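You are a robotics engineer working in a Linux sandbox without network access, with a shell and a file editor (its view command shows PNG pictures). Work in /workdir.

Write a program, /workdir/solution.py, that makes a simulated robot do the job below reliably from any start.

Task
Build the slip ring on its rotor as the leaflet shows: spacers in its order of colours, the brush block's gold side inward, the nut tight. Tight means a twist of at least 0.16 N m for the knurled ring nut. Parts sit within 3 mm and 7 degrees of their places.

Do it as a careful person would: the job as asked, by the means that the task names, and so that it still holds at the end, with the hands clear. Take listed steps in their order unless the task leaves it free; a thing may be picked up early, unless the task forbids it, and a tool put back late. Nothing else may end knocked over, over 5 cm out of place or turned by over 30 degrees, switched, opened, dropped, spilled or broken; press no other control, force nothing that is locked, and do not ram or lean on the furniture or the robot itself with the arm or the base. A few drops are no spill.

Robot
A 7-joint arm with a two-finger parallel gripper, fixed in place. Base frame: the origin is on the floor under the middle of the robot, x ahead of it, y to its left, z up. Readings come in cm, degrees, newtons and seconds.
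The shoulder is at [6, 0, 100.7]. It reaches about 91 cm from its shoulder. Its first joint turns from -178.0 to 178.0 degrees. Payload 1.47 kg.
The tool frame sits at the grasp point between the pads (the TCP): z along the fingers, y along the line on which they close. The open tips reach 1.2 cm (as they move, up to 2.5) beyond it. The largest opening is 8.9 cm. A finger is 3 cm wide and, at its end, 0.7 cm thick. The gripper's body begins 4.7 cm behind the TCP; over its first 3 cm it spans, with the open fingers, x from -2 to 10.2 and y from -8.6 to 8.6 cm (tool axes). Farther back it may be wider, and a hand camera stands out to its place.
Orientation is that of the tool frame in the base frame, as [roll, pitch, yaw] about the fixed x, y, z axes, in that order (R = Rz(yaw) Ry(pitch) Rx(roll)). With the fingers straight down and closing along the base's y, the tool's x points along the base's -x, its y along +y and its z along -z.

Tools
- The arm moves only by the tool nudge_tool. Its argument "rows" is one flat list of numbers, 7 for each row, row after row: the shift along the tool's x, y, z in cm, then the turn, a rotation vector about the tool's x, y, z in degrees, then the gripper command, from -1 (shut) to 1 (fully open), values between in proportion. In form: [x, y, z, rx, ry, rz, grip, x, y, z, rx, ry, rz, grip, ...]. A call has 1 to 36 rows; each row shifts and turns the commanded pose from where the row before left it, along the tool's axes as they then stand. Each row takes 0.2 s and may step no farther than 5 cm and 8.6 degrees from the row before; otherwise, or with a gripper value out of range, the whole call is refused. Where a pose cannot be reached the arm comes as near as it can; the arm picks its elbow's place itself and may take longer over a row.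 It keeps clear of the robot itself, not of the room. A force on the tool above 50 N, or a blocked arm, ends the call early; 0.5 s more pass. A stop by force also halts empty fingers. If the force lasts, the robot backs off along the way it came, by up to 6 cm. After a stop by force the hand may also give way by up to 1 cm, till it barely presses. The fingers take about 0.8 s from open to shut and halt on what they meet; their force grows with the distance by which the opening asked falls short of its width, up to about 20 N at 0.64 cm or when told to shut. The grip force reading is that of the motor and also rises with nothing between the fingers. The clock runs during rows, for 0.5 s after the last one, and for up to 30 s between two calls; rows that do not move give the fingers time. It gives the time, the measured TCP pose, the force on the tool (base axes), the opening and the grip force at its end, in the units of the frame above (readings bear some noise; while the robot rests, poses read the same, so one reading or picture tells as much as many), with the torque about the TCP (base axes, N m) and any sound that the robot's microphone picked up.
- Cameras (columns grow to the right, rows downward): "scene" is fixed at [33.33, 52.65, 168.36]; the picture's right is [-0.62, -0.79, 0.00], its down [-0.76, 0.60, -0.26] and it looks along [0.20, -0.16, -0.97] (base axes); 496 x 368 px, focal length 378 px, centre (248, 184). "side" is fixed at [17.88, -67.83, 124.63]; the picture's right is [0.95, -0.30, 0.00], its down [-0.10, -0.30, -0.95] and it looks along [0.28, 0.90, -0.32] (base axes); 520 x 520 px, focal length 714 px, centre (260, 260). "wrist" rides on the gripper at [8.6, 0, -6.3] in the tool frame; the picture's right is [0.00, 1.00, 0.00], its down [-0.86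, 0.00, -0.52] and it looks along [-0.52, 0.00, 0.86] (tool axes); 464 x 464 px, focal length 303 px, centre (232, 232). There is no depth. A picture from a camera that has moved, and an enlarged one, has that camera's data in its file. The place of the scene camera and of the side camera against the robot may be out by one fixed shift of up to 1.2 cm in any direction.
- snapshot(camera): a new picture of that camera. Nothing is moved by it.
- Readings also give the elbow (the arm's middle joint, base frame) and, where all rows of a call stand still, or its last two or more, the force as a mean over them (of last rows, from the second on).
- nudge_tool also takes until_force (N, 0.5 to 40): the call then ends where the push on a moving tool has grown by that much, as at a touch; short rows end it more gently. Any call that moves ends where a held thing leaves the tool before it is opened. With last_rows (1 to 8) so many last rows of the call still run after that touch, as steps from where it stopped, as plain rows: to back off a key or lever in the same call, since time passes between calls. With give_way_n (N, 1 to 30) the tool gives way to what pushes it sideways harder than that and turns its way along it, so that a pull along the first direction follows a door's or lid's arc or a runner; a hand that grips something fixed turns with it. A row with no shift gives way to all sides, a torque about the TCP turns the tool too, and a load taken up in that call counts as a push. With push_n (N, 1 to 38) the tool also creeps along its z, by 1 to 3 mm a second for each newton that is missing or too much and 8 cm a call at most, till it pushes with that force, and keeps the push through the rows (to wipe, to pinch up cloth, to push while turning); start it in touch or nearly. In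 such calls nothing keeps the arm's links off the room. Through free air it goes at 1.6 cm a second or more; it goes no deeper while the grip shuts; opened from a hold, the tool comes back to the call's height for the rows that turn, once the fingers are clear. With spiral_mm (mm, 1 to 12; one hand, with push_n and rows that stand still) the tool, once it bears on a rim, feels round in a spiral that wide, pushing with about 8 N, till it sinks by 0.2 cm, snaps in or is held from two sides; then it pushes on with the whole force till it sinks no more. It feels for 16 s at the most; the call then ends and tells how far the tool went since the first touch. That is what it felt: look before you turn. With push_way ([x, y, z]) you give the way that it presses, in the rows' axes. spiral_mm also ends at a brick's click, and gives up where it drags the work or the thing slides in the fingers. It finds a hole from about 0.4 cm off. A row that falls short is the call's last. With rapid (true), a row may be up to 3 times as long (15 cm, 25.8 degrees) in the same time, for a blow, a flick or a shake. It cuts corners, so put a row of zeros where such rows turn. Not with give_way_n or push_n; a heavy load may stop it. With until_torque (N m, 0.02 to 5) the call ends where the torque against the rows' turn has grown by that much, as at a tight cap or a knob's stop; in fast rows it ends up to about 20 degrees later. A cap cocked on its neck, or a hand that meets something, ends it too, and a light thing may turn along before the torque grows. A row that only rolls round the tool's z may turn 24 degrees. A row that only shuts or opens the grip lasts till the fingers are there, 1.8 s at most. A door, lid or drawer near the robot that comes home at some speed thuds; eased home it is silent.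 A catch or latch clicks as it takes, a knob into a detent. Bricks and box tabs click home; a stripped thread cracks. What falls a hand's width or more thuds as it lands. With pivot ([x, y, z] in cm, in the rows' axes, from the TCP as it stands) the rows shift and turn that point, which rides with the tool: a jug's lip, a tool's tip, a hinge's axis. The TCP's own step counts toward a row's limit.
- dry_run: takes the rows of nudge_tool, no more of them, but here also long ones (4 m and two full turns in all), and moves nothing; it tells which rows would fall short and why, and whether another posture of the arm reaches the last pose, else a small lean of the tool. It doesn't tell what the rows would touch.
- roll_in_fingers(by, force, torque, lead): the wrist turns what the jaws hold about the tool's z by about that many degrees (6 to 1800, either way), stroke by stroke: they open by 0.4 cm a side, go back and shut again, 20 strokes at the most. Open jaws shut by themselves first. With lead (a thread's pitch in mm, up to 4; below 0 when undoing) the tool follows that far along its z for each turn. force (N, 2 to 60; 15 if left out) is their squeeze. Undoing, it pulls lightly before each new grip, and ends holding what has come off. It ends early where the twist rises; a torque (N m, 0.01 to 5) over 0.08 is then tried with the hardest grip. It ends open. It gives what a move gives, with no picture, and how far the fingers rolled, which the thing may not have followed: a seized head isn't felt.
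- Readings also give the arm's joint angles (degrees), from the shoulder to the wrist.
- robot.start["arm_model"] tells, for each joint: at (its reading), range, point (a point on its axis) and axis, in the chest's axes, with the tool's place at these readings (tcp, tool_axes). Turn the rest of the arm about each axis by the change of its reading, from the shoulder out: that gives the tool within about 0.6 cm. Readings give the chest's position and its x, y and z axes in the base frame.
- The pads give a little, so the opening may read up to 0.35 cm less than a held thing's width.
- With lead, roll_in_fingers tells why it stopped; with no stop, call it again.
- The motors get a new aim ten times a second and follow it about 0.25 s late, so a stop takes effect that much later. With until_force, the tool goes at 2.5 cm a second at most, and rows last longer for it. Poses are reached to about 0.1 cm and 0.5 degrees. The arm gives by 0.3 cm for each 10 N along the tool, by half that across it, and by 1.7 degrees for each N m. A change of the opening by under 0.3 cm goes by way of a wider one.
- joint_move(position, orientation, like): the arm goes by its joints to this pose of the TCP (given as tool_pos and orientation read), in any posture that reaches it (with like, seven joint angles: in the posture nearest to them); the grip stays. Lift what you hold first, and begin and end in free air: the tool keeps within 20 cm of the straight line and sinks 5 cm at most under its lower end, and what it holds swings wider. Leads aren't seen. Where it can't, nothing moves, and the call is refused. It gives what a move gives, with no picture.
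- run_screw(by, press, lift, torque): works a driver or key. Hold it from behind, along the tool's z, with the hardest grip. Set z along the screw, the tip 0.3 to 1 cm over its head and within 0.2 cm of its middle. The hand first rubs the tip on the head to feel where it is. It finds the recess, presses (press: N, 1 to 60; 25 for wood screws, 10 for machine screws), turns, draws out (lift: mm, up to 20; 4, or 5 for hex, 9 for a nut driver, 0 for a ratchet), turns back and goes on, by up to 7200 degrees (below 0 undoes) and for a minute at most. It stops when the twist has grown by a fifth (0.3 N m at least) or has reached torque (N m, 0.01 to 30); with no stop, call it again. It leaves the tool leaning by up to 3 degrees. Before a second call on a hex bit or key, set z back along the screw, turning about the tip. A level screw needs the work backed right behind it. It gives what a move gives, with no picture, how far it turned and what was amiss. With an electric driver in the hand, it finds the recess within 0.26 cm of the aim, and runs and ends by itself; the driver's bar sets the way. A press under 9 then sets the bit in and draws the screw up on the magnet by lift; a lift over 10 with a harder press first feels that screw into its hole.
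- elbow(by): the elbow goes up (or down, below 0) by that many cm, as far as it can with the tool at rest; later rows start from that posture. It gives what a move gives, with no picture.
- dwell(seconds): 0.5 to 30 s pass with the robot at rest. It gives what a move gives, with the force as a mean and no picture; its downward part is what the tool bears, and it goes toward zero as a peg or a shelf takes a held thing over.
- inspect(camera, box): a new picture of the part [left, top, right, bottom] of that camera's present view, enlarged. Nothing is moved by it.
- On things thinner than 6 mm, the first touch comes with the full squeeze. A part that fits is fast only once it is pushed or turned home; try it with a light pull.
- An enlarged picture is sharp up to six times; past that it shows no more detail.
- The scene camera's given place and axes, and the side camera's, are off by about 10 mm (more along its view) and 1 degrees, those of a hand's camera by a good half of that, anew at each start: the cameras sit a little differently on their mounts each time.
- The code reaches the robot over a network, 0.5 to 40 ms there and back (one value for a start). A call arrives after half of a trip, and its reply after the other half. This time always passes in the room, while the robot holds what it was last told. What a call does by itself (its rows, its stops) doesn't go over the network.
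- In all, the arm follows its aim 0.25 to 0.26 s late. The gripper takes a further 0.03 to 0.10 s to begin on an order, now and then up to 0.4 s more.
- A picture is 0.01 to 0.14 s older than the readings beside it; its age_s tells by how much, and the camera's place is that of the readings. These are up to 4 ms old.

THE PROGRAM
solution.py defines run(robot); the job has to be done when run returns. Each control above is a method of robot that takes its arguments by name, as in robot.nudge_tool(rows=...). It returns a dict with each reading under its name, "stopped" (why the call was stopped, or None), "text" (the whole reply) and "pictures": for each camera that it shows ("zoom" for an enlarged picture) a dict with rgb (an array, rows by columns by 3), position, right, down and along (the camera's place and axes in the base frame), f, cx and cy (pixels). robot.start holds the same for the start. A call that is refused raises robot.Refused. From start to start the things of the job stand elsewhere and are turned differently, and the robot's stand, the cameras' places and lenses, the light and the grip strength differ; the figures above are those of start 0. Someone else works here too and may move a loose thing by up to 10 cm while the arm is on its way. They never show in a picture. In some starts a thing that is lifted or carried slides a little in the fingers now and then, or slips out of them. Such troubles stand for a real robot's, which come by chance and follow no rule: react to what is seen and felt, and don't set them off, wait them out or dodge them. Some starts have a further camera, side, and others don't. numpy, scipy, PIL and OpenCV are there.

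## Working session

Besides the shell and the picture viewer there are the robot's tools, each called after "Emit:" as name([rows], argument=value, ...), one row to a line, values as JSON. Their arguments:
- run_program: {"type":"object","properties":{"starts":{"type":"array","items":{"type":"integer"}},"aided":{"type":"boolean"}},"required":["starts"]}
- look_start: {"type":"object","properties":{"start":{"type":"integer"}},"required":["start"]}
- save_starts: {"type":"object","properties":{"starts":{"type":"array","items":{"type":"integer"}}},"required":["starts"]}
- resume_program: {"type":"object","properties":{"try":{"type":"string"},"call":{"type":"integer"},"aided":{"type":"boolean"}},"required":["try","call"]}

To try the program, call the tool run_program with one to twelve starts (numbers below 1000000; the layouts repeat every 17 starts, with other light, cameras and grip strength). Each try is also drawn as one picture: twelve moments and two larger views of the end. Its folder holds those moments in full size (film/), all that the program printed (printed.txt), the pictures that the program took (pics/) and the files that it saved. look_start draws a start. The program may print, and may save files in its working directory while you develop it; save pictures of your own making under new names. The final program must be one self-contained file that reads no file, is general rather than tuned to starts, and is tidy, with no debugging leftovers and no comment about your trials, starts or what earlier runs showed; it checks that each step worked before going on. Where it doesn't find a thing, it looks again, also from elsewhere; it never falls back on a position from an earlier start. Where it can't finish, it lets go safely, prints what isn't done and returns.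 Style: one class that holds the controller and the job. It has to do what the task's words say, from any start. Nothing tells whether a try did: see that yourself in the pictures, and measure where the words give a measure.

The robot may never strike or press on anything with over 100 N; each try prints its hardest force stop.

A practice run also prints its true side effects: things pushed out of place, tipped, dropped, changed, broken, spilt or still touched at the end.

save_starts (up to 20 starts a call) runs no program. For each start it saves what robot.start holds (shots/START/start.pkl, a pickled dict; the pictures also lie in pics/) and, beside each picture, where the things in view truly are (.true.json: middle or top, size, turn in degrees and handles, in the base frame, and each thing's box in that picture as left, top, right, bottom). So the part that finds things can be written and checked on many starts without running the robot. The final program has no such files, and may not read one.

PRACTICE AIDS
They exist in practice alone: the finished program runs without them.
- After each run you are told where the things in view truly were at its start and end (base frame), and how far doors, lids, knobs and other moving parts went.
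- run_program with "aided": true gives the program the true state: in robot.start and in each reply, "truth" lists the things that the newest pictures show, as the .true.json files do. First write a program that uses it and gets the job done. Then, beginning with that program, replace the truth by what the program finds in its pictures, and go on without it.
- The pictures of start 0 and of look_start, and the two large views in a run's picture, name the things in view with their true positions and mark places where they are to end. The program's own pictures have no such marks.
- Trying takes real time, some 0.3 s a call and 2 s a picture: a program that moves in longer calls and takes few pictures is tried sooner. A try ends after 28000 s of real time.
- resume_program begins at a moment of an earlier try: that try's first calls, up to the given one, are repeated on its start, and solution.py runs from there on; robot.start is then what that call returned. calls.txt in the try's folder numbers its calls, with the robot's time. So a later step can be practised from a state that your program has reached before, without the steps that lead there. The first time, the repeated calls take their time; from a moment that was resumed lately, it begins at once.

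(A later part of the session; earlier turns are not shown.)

```bash
cd /workdir && ls && wc -l src/* && cat src/job.py
```

```text
build.py
data
dev.py
mont.py
pics
runs
shots
solution.py
src
start0
t_cal.py
t_cal2.py
t_find.py
t_geo.py
t_rings.py
v
   73 src/devtail.py
  656 src/job.py
    2 src/trace.txt
  484 src/vision.py
 1215 total


BENCH = 74.0
FULL_GAP = 8.9
CAMERA = np.array([8.6, 0.0, -6.3])
GAZE = np.array([-0.5176, 0.0, 0.8556])
FLANGE_TOP = 2.4
SHAFT_TOP = 12.3
HOUSING_HEIGHT = 7.9
NUT_TORQUE = 0.24
TALL = {"housing": (3.5, HOUSING_HEIGHT), "block": (1.2, 7.0)}


class Unfinished(Exception):
    """The job cannot go on."""


def wrap(degrees):
    return (degrees + 180) % 360 - 180


def tool_axes(yaw, tilt):
    """The tool's x, y and z as rows. Yaw is the side of the camera; tilt leans the fingers toward that side."""
    out, c, s = heading(yaw), np.cos(np.radians(tilt)), np.sin(np.radians(tilt))
    return np.array([out * c + UP * s, heading(yaw - 90), out * s - UP * c])


def tip_depth(gap):
    """How far the fingertips reach beyond the TCP; they swing forward on links as they close."""
    return np.sqrt(5.5 ** 2 - (gap / 2 - 0.9) ** 2) - 3.0


def hand_boxes(gap):
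    """The hand as boxes in the tool frame: the fingers first, then links, body, camera and wrist."""
    half, tip = gap / 2, tip_depth(gap)
    right = [(-1.55, 1.55, half, half + 0.75, tip - 3.8, tip), (-1.55, 1.55, half, half + 1.4, tip - 4, tip - 1.6),
             (-1.8, 1.8, half, half + 2.6, -4.7, tip - 3.6)]
    left = [(x0, x1, -y1, -y0, z0, z1) for x0, x1, y0, y1, z0, z1 in right]
    return [box for pair in zip(right, left) for box in pair] + [
        (-2, 2, -half - 4.2, half + 4.2, -7.7, -4.7), (2, 10.4, -2.5, 2.5, -7.7, -4.7),
        (2, 12.5, -3, 3, -12, -7.7), (-4.5, 4.5, -6, 6, -20, -7.7)]


def hand_points(gap):
    grids = [np.meshgrid(*[np.linspace(a, b, int((b - a) / (0.6 if k < 4 else 1.4)) + 2)
                           for a, b in zip(box[::2], box[1::2])]) for k, box in enumerate(hand_boxes(gap))]
    return np.vstack([np.stack(grid, -1).reshape(-1, 3) for grid in grids])


class SlipRingJob:
    """Drives the arm and builds the slip ring."""

    def __init__(self, robot):
        self.robot = robot
        self.shoulder = np.add(robot.start["chest position"], robot.start["arm_model"]["point"][1])
        self.mount = np.zeros(6)
        self.table = BENCH
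        self.foot = None
        self.front = None
        self.leaflet = None
        self.things = []
        self.held = None
        self.opening = FULL_GAP
        self.stack = FLANGE_TOP
        self.housing = None
        self.read(robot.start)

    # Arm and gripper

    def read(self, reply):
        self.reply = reply
        self.position = np.array(reply["tool_pos"], float)
        self.axes = Rotation.from_euler("xyz", reply["orientation"], degrees=True).as_matrix().T
        self.gap = reply["finger_gap"]
        self.joints = reply["joint angles"]
        yaw = np.degrees(np.arctan2(self.axes[1, 0], -self.axes[1, 1]))
        by_joints = self.bearing(self.position) - self.joints[6]
        self.yaw = by_joints + wrap(yaw - by_joints)
        self.tilt = np.degrees(np.arctan2(self.axes[0, 2], -self.axes[2, 2]))
        return reply

    def bearing(self, point):
        return np.degrees(np.arctan2(point[1] - self.shoulder[1], point[0] - self.shoulder[0]))

    def nudge(self, steps, **options):
        grip = 2 * self.opening / FULL_GAP - 1
        rows = [float(value) for step in steps for value in (*step, grip)]
        return self.read(self.robot.nudge_tool(rows=rows, **options))["stopped"]

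    def move(self, position, yaw=None, tilt=None, step=4.0, **options):
        """Goes in a straight line. Gives the reason if the move was stopped."""
        bearing = self.bearing(position)
        yaw = self.yaw if yaw is None else bearing + wrap(yaw - bearing)
        start = np.array([*self.position, self.yaw, self.tilt])
        way = np.array([*position, yaw, self.tilt if tilt is None else tilt]) - start
        count = int(max(np.linalg.norm(way[:3]) / step, np.linalg.norm(way[3:]) / 7.0)) + 1
        steps, at, axes = [], self.position, self.axes
        for pose in start + way * np.linspace(0, 1, count + 1)[1:, None]:
            turned = tool_axes(*pose[3:])
            steps.append([*axes @ (pose[:3] - at), *Rotation.from_matrix(axes @ turned.T).as_rotvec(degrees=True)])
            at, axes = pose[:3], turned
        for first in range(0, count, 36):
            stopped = self.nudge(steps[first:first + 36], **options)
            if stopped:
                return stopped
        return None

    def settle(self, position, yaw, tilt, within=0.06):
        """Corrects the pose until it is level with its aim."""
        for _ in range(5):
            self.move(position, yaw, tilt)
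            if np.linalg.norm((self.position - position)[:2]) < within:
                break
        return np.linalg.norm(self.position - position) < 0.4

    def lower(self, position, yaw, tilt, force=5, step=0.25):
        """Goes down gently until it arrives or touches. Gives the height that is left."""
        self.move(position, yaw, tilt, step, until_force=force)
        return self.position[2] - position[2]

    def set_opening(self, opening):
        self.opening = opening
        self.nudge([np.zeros(6)])

    def cruise_height(self, tilt):
        """The TCP's height at which the hand and its load pass over the shaft."""
        axes = tool_axes(0, tilt)
        lowest = (hand_points(3.0) @ axes)[:, 2].min()
        if self.held:
            lowest = min(lowest, (self.held.origin @ axes)[2] - 0.2)
        return self.table + SHAFT_TOP + 1.5 - lowest

    def rise(self):
        height = self.cruise_height(self.tilt)
        if self.position[2] < height - 0.5:
            self.move([*self.position[:2], height], step=2.5)

    def travel(self, position, yaw, tilt):
        """Goes up, across above everything on the bench, and stays over the position or at it."""
        self.rise()
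        if abs(self.joints[2]) > 35:
            self.read(self.robot.elbow(by=15))
        above = np.array([*position[:2], max(position[2], self.cruise_height(tilt))])
        for _ in range(3):
            self.move(above, yaw, tilt, step=3.0)
            if np.linalg.norm(self.position - above) < 1 and abs(wrap(self.yaw - yaw)) < 3:
                return True
        return False

    # Choosing poses

    def reaches(self, position, yaw, tilt):
        along = tool_axes(yaw, tilt)[2]
        out = position - 24.7 * along - self.shoulder
        axial = out @ along
        wrist = np.hypot(axial, np.linalg.norm(out - axial * along) - 7.6)
        return 20 < wrist < 62.8 and abs(wrap(yaw - self.bearing(position))) < 166

    def clearance(self, points, target=None):
        """The least distance from these points of the hand to what stands on the bench."""
        posts = []
        for thing in self.things:
            if thing is not target:
                posts.append((thing.at, *{**RINGS, **TALL}[thing.kind]))
                if thing.kind == "block":
                    posts.append((thing.at, 2.8, 1.8))
        height = points[:, 2] - self.table
        room = np.inf
        if self.foot is not None and target is not self.foot:
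            posts += [(self.foot, 0.6, SHAFT_TOP), (self.foot, 3.6, FLANGE_TOP), (self.foot, 2.1, self.stack)]
            posts += [(self.foot + heading(self.front + 90) * side, 3.9, 0.9) for side in (-2.2, 2.2)]
            if self.housing is not None:
                posts.append((self.foot + 2.6 * heading(self.housing), 1.5, FLANGE_TOP + 7.2))
        for at, radius, top in posts:
            aside = np.linalg.norm(points[:, :2] - at[:2], axis=1) - radius
            room = min(room, np.hypot(aside.clip(0), (height - top).clip(0)).min())
        if self.leaflet is not None:
            offset = points - self.leaflet
            ahead = height * np.sin(LEAN) - offset @ heading(self.front) * np.cos(LEAN)
            beside = np.abs(offset @ heading(self.front + 90)) - 22
            room = min(room, np.maximum(ahead, beside).min() - 0.5)
        return room

    def plan(self, place, options, gap, target=None):
        """The best of the options (cost, yaw, tilt) whose pose place(yaw, tilt) is in reach and clear."""
        hand, best, least = hand_points(gap), None, np.inf
        for cost, yaw, tilt in sorted(options):
            if cost >= least:
                break
            position = place(yaw, tilt)
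            above = np.array([*position[:2], max(position[2], self.table + 19)])
            if self.reaches(position, yaw, tilt) and self.reaches(above, yaw, tilt):
                room = self.clearance(position + hand @ tool_axes(yaw, tilt), target)
                cost += 25 * max(0, 2 - room) ** 2
                if room > 0.15 and cost < least:
                    best, least = (position, yaw, tilt), cost
        return best

    # Looking

    def picture(self, point=None, half=None):
        """A picture from the hand's camera, enlarged to half a width of that many cm round a point if given."""
        if point is None:
            taken = self.robot.snapshot(camera="wrist")["pictures"]["wrist"]
        else:
            camera = self.camera()
            size = int(np.clip(2 * half * pixels_per_cm(camera, point), 78, 464))
            left, top = np.clip(project(camera, point) - size / 2, 0, 464 - size).astype(int).tolist()
            taken = self.robot.inspect(camera="wrist", box=[left, top, left + size, top + size])["pictures"]["zoom"]
        view = make_view(taken, self.mount)
        fingers = np.concatenate([box_faces(*box) for box in hand_boxes(self.gap)[:6]])
        view.hidden = cv2.dilate(paint(view, fingers @ self.axes + self.position), np.ones((7, 7)))
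        return view

    def camera(self):
        lens = self.robot.start["pictures"]["wrist"]
        axes = np.array([[0, 1, 0], np.cross(GAZE, [0, 1, 0]), GAZE]) @ self.axes
        return make_view(dict(lens, position=self.position + CAMERA @ self.axes, right=axes[0], down=axes[1],
                              along=axes[2]), self.mount)

    def aim(self, point, side, tilt, distance):
        """Points the camera at a point, from as near as it can to that side (from the arm's bearing) and tilt."""
        def place(yaw, lean):
            return point - (CAMERA + distance * GAZE) @ tool_axes(yaw, lean)

        options = [(abs(turn) + 1.5 * abs(lean), self.bearing(point) + side + turn, tilt + lean)
                   for turn in range(-90, 91, 10) for lean in range(-30, 31, 5) if abs(tilt + lean) <= 40]
        pose = self.plan(place, options, FULL_GAP)
        self.opening = FULL_GAP
        if pose is None or not self.travel(*pose):
            return False
        if self.position[2] > pose[0][2] + 1:
            self.move(*pose, step=2.0)
        return True

    def find_rotor(self):
        scene = self.robot.start["pictures"].get("scene")
        first = self.bearing(unproject(make_view(scene, self.mount), [scene["cx"], scene["cy"]], self.table)
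                             if scene else self.position)
        self.move([*self.position[:2], max(self.position[2], self.table + 32)])
        for radius in (54, 42):
            for turn in (0, 35, -35, 70, -70, 105, -105, 140, -140):
                point = np.append(self.shoulder[:2], self.table) + radius * heading(first + turn)
                if abs(first + turn) < 100 and self.aim(point, 0, 31, 44):
                    view = self.picture()
                    plate = find_plate(view, self.table)
                    if plate is not None:
                        self.foot = np.append(plate[:2], self.table)
                        self.front = plate[2] + 180 * (abs(wrap(plate[2] - self.bearing(plate))) > 90)
                        self.leaflet = self.foot + 16.5 * heading(self.front)
                        return view
        raise Unfinished("the rotor was not found")

    def calibrate_camera(self, views):
        """Looks at the rotor from all round, which gives its place and the error of the camera's mount."""
        marks = []
        for side, tilt, distance in ((0, 25, 32), (80, 0, 27), (155, -20, 33), (-155, 0, 26), (-80, -10, 33),
                                     (-30, 15, 27), (40, 10, 30), (120, 10, 30), (-120, 0, 30)):
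            if not self.aim(self.foot + 3 * UP, side, tilt, distance):
                continue
            views.append(self.picture())
            plate = find_plate(views[-1], self.table)
            if plate is not None:
                foot = np.append(plate[:2], self.table)
                marks += filter(None, [sight_flange(self.picture(foot + FLANGE_MIDDLE * UP, 4.6), foot)])
            if len(marks) >= 5:
                for within in (2.4, 0.5):
                    rings = [ring for view in views for ring in find_rings(view, self.table)]
                    self.mount, self.foot, miss = calibrate(rings, marks, self.mount, self.table, within)
                    self.table = self.foot[2]
                    for view in views + [mark.view for mark in marks]:
                        remount(view, self.mount)
                if miss < 0.08:
                    pose, _ = fit_pose(views, PLATE, lambda p: upright(*p), [*self.foot, self.front],
                                       (0.4, 0.2), shade=blueness)
                    self.front = pose[3]
                    self.leaflet = self.foot + 16.5 * heading(self.front)
                    return
        raise Unfinished("the hand's camera could not be calibrated")

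    def overview(self, left, back=-3, distance=40):
        point = self.foot + left * heading(self.front + 90) + back * heading(self.front)
        return [self.picture()] if self.aim(point, 0, 28, distance) else []

    def read_order(self):
        """Reads the spacers' order from the leaflet until two looks agree, and notes where the leaflet stands."""
        slope = heading(self.front) * np.sin(LEAN) + UP * np.cos(LEAN)
        facing = self.front + 180 - self.bearing(self.leaflet)
        readings = []
        for turn, left, distance in ((-22, 0, 42), (22, 0, 42), (-30, 8, 48), (30, -8, 48), (-15, -6, 38), (15, 6, 38)):
            middle = self.leaflet + 22 * slope + left * heading(self.front + 90)
            if not self.aim(middle - 5 * slope, facing + turn, -30, distance):
                continue
            reading = read_leaflet(self.picture(middle, 25), self.leaflet, self.front)
            for earlier in readings if reading else []:
                if earlier.order == reading.order:
                    icons = np.mean([triangulate([earlier.view, reading.view], pair)
                                     for pair in zip(earlier.pixels, reading.pixels)], 0)
                    behind = (icons - self.foot) @ heading(self.front) - (icons[2] - self.table) * np.tan(LEAN)
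                    if np.linalg.norm(earlier.view.pos - reading.view.pos) > 10:
                        self.leaflet = self.foot + (behind - 0.5) * heading(self.front)
< truncated lines 324-373 >
..."Goes down to a grasp pose, shuts the fingers and checks that they hold a part of this width."""
        position, yaw, tilt = pose
        self.move(position + 1.5 * UP, yaw, tilt, step=0.5, until_force=5)
        if self.position[2] > position[2] + 2 or not self.settle(position + 1.2 * UP, yaw, tilt, 0.15):
            return False
        if self.lower(position, yaw, tilt) > 0.35:
            return False
        opening = self.opening
        self.set_opening(0)
        if abs(self.gap - width) > 0.4:
            self.set_opening(opening)
            return False
        self.held = Record(origin=self.axes @ (origin - self.position) * [1, 0, 1], width=width,
                           tilt=self.tilt, spin=spin - self.yaw)
        return True

    def holds(self):
        return self.held is not None and abs(self.gap - self.held.width) < 0.45

    def release(self):
        self.held = None
        self.set_opening(min(max(self.gap + 1.2, 3.0), FULL_GAP))

    def held_pose(self, p):
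        """The pose of a held part from its origin, its turn, and its swing about the line between the pads."""
        swing = Rotation.from_rotvec(self.axes[1] * p[4], degrees=True).as_matrix()
        return Record(origin=np.array(p[:3], float), axes=upright(0, 0, 0, p[3]).axes @ swing.T)

    def held_guess(self):
        return np.array([*(self.position + self.held.origin @ self.axes), self.yaw + self.held.spin,
                         self.tilt - self.held.tilt])

    def note_held(self, p):
        self.held.origin = self.axes @ (p[:3] - self.position)
        self.held.spin, self.held.tilt = p[3] - self.yaw, self.tilt - p[4]

    def carrying_pose(self, origin, yaw):
        """The tool's pose that has the held part upright with its origin there."""
        return origin - self.held.origin @ tool_axes(yaw, self.held.tilt), yaw, self.held.tilt

    def insert(self, mouth, yaw, depth):
        """Lowers the held part from over a mouth by depth, feeling for the way in if it bears on the rim."""
        for _ in range(3):
            if not self.settle(*self.carrying_pose(mouth + 0.3 * UP, yaw)) or not self.holds():
                return False
            inside = self.carrying_pose(mouth - depth * UP, yaw)
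            if self.lower(*inside, force=4, step=0.15) < 0.2:
                return self.holds()
            if self.holds():
                self.nudge([np.zeros(6)] * 4, push_n=8, spiral_mm=3, push_way=(self.axes @ -UP).tolist())
                if self.position[2] < inside[0][2] + depth - 0.45:
                    return self.holds()
        return False

    # The rings

    def ring_grasp(self, thing, lift=0.0):
        """Plans how to take a ring that lies flat. A leaning hand takes it with the corner of its pads."""
        radius, height = RINGS[thing.kind]

        def place(yaw, tilt):
            lean = np.sin(np.radians(tilt))
            inset = min(1.5, 0.13 / max(lean, 1e-6))
            edge = np.array([inset - 1.5, 0, tip_depth(2 * radius)])
            return thing.at + (0.1 + inset * lean + 0.25 * (height > 1.1)) * UP - edge @ tool_axes(yaw, tilt)

        options = [(3 * tilt + 0.1 * abs(turn), self.bearing(thing.at) + turn, tilt)
                   for tilt in range(0, 46, 5) for turn in range(-160, 161, 10)]
        return self.plan(place, options, 2 * radius + 1.4, thing)

    def pick_ring(self, thing):
        """Comes down to a ring in stages, looking again at each, and takes it."""
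        radius, height = RINGS[thing.kind]
        for _ in range(4):
            pose = self.ring_grasp(thing)
            self.opening = 2 * radius + 1.4
            if pose is None or not self.travel(*pose):
                return False
            if self.refind_ring(thing, self.picture(), 12) > 0.8:
                if thing.lost:
                    return False
                continue
            self.move(pose[0] + 4 * UP, *pose[1:], step=2.0)
            before = thing.at
            if self.refind_ring(thing, self.picture(thing.at + height * UP, 4), 2) < 1.0:
                if self.grasp((pose[0] + thing.at - before, *pose[1:]), 2 * radius, thing.at):
                    return True
        return False

    def refind_ring(self, thing, view, within):
        """Updates a ring's place from a view and gives how far it was off."""
        others = [other.at for other in self.things if other is not thing and other.kind == thing.kind]
        rings = [ring for ring in find_rings(view, self.table) if ring.kind == thing.kind and ring.score > 0.4
                 and self.on_bench(ring) and all(np.linalg.norm((ring.top - at)[:2]) > 1.5 for at in others)]
        apart = [np.linalg.norm((ring.top - thing.at)[:2]) for ring in rings]
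        thing.lost = min(apart, default=np.inf) > within
        if thing.lost:
            return np.inf
        thing.at = np.append(rings[np.argmin(apart)].top[:2], self.table)
        return min(apart)

    def see_held_ring(self, kind):
        """Measures how the ring sits between the fingers."""
        guess = self.held_guess()
        view = self.picture(guess[:3] + 0.5 * UP, RINGS[kind][0] + 1.0)
        starts = [guess + [0, 0, -drop, 0, swing] for drop in (0, 0.2, 0.4) for swing in (0, -10, 10)]
        p, quality = max((fit_pose([view], ring_outline(kind), self.held_pose, start, (0.2, 0.12, 0.07, 0.05),
                                   [0.5, 0.5, 0.3, 0.01, 10]) for start in starts), key=lambda fit: fit[1])
        if quality > 0.4:
            self.note_held(p)
        return quality > 0.4

    def ring_height(self, kind, expected):
        """How far above its place a ring of this kind sits on the shaft, or None if it is not there."""
        seat = self.foot + expected * UP
        view = self.picture(seat + 1.5 * UP, 4)
        view.hidden |= paint(view, lathe_faces((0.7, expected + 1.2), (0.7, SHAFT_TOP), (0, SHAFT_TOP), sides=12) + self.foot)
        best, least = None, 0.3
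        for lift in (0, 0.3, 0.6):
            p, quality = fit_pose([view], ring_outline(kind), lambda q: upright(*q), seat + lift * UP,
                                  (0.15, 0.1, 0.06), [0.03, 0.03, 0.3])
            if quality > least and ring_kind(view, p + RINGS[kind][1] * UP, RINGS[kind][0]) == kind:
                best, least = p[2] - seat[2], quality
        return best

    def shaft_yaw(self):
        """A side for the camera from which the hand is clear while it holds a ring low on the shaft."""
        low = self.foot + max(self.stack, 5.5) * UP
        options = [(abs(turn), self.bearing(self.foot) + turn, self.held.tilt) for turn in range(-160, 161, 10)]
        pose = self.plan(lambda yaw, _: self.carrying_pose(low, yaw)[0], options, self.gap + 1.2, self.foot)
        return self.bearing(self.foot) if pose is None else pose[1]

    def thread_ring(self, kind):
        """Carries the held ring to the shaft and slides it on as far as the hand can go."""
        tip = self.foot + SHAFT_TOP * UP
        yaw = self.shaft_yaw()
        self.travel(*self.carrying_pose(tip + 1.2 * UP, yaw))
        if not self.holds() or not self.see_held_ring(kind):
            return False
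        if kind == "nut":
            return self.screw_nut(yaw)
        if not self.insert(tip, yaw, 1.2):
            return False
        at = self.position + self.held.origin @ self.axes
        room = (self.held.origin[2] + 4.7) / np.cos(np.radians(self.tilt)) - 0.8
        bottom = max(self.stack - 0.1, SHAFT_TOP - room)
        self.lower(*self.carrying_pose(np.append((at + tip)[:2] / 2, self.table + bottom), yaw), step=0.3)
        self.release()
        self.rise()
        return True

    def screw_nut(self, yaw):
        tip = self.foot + SHAFT_TOP * UP
        self.settle(*self.carrying_pose(tip + 0.3 * UP, yaw))
        self.lower(*self.carrying_pose(tip - 1.0 * UP, yaw), force=4, step=0.1)
        for _ in range(6):
            reply = self.read(self.robot.roll_in_fingers(by=1080, force=15, torque=NUT_TORQUE, lead=1.5))
            if "twist" in reply["text"] or "torque" in str(reply["stopped"]):
                break
        self.release()
        self.rise()
        return True

    def add_ring(self, kind):
        for _ in range(4):
            for thing in self.candidates(kind):
                taken = self.pick_ring(thing)
                self.forget(thing)
                if taken:
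                    break
            else:
                break
            if not self.thread_ring(kind):
                self.release()
                self.rise()
                continue
            height = self.ring_height(kind, self.stack)
            if height is not None and abs(height) < 0.3:
                self.stack += RINGS[kind][1]
                return
            raise Unfinished(f"the {kind} ring does not sit in its place")
        raise Unfinished(f"the {kind} ring could not be put on")

    # The housing and the brush block

    def measure(self, body, shade, at, turns, height):
        """Fits an upright body to enlarged views from several sides. Gives its pose and the views, or None."""
        views = []
        for side in (125, -125, 60, -60):
            if self.aim(at + height / 2 * UP, side, -5, 26):
                views.append(self.picture(at + height / 2 * UP, 6.5))
            if len(views) >= 2:
                p, quality = search_pose(views, body, shade, lambda q: upright(*q), [[*at, turn] for turn in turns],
                                         1.2, [1, 1, 0.1, 20])
                if quality > 0.45:
                    return p, views
                if quality < 0.25:
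                    break
        return None, views

    def tall_grasp(self, thing, p, width, top, overlap, offset, turns):
        """Plans a grasp on an upright part such that the hand can also turn it to face the front of the rotor."""
        final = self.front + 180

        def place(yaw, tilt):
            pads = p[:3] + offset * heading(p[3]) + (top - overlap) * UP
            return pads - tip_depth(width) * tool_axes(yaw, tilt)[2]

        options = [(3 * tilt + cost + 0.1 * abs(wrap(p[3] + turn - self.bearing(p))), p[3] + turn, tilt * sign)
                   for turn, cost in turns for tilt in range(0, 31, 3) for sign in (1, -1)
                   if abs(wrap(final + turn - self.bearing(self.foot))) < 164]
        return self.plan(place, options, width + 1.4, thing)

    def take_tall(self, thing, body, shade, p, pose, width):
        """Comes over an upright part, checks that it is still there, and takes it."""
        self.opening = width + 1.4
        if pose is None or not self.travel(*pose):
            return False
        view = self.picture(p[:3] + 4 * UP, 6)
        now, quality = fit_pose([view], body, lambda q: upright(*q), p, (0.3, 0.15, 0.08), [0.3, 0.3, 0.02, 1], shade)
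        if quality < 0.3 or np.linalg.norm(now[:2] - p[:2]) > 0.3:
            return False
        return self.grasp(pose, width, p[:3], p[3])

    def see_held(self, body, shade, slack):
        guess = self.held_guess()
        view = self.picture(guess[:3] + 3 * UP, 4.5)
        seeds = [guess + [0, 0, -drop, 0, swing] for drop in (0, 0.3, 0.6, 0.9) for swing in (0, -4, 4)]
        p, quality = search_pose([view], body, shade, self.held_pose, seeds, 0.6, slack)
        if quality > 0.35:
            self.note_held(p)
        return quality > 0.35

    def add_housing(self):
        seat = self.foot + FLANGE_TOP * UP
        turns = [(base + turn, 0.5 * abs(turn)) for base in (0, 180) for turn in range(-25, 26, 5)]
        for thing in self.candidates("housing"):
            p, _ = self.measure(HOUSING, darkness, thing.at, range(0, 360, 10), HOUSING_HEIGHT)
            if p is None:
                continue
            pose = self.tall_grasp(thing, p, 4.2, HOUSING_HEIGHT, 3.2, 0, turns)
            if not self.take_tall(thing, HOUSING, darkness, p, pose, 4.2):
                continue
            self.forget(thing)
            self.travel(*self.carrying_pose(self.foot + (SHAFT_TOP + 1.5) * UP, self.front + 180 - self.held.spin))
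            if self.holds() and self.see_held(HOUSING, darkness, [0.5, 0.5, 0.3, 5, 5]):
                yaw = self.front + 180 - self.held.spin
                self.move(*self.carrying_pose(self.foot + (self.stack + 0.6) * UP, yaw), step=0.5, until_force=5)
                if self.insert(self.foot + self.stack * UP, yaw, 1.5):
                    self.lower(*self.carrying_pose(seat - 0.1 * UP, yaw), force=6)
                    self.release()
                    self.housing = self.front + 180
                    return
            self.release()
        raise Unfinished("the housing could not be put on")

    def add_block(self):
        seat = self.foot + FLANGE_TOP * UP
        housing, _ = self.measure(HOUSING, darkness, seat, self.housing + np.arange(-20, 21, 10), HOUSING_HEIGHT)
        if housing is None:
            raise Unfinished("the housing is not seen in its place")
        self.housing = housing[3]
        for thing in self.candidates("block"):
            p, views = self.measure(BLOCK_IN_STAND, orangeness, thing.at + 0.4 * UP, range(0, 180, 15), 7)
            gold = 0 if p is None else sum(block_face(view, upright(*p)) for view in views)
            if gold == 0:
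                continue
            p[3] += 180 * (gold > 0)
            pose = self.tall_grasp(thing, p, 2.0, 6.6, 2.2, 0.95, [(180, 0), (0, 20)])
            if not self.take_tall(thing, BLOCK_IN_STAND, orangeness, p, pose, 2.0):
                continue
            self.forget(thing)
            self.move(self.position + 2 * UP, step=0.5)
            slot = housing[:3] + 2.65 * heading(self.housing)
            yaw = self.housing - self.held.spin
            self.travel(*self.carrying_pose(slot + 8 * UP, yaw))
            if self.holds() and self.see_held(BLOCK, orangeness, [0.5, 0.5, 0.3, 1, 5]):
                yaw = self.housing - self.held.spin
                self.move(*self.carrying_pose(slot + 6.2 * UP + 0.1 * heading(self.housing), yaw), step=0.5, until_force=5)
                if self.insert(slot + 5.6 * UP, yaw, 1.2):
                    self.lower(*self.carrying_pose(slot + 1.4 * UP, yaw), force=8)
                    self.release()
                    self.rise()
                    self.measure(HOUSING, darkness, seat, [self.housing], HOUSING_HEIGHT)
                    return
            self.release()
        raise Unfinished("the brush block could not be put in")

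    # The job

    def run(self):
        views = [self.find_rotor()]
        views += self.overview(18) + self.overview(-17)
        self.calibrate_camera(views)
        order = self.read_order()
        self.take_stock(views)
        for kind in ("bearing", order[0], "brass", order[1], "brass", order[2], "brass", order[3], "bearing"):
            self.add_ring(kind)
        self.add_housing()
        self.add_block()
        self.add_ring("cover")
        self.add_ring("nut")


def run(robot):
    SlipRingJob(robot).run()
```

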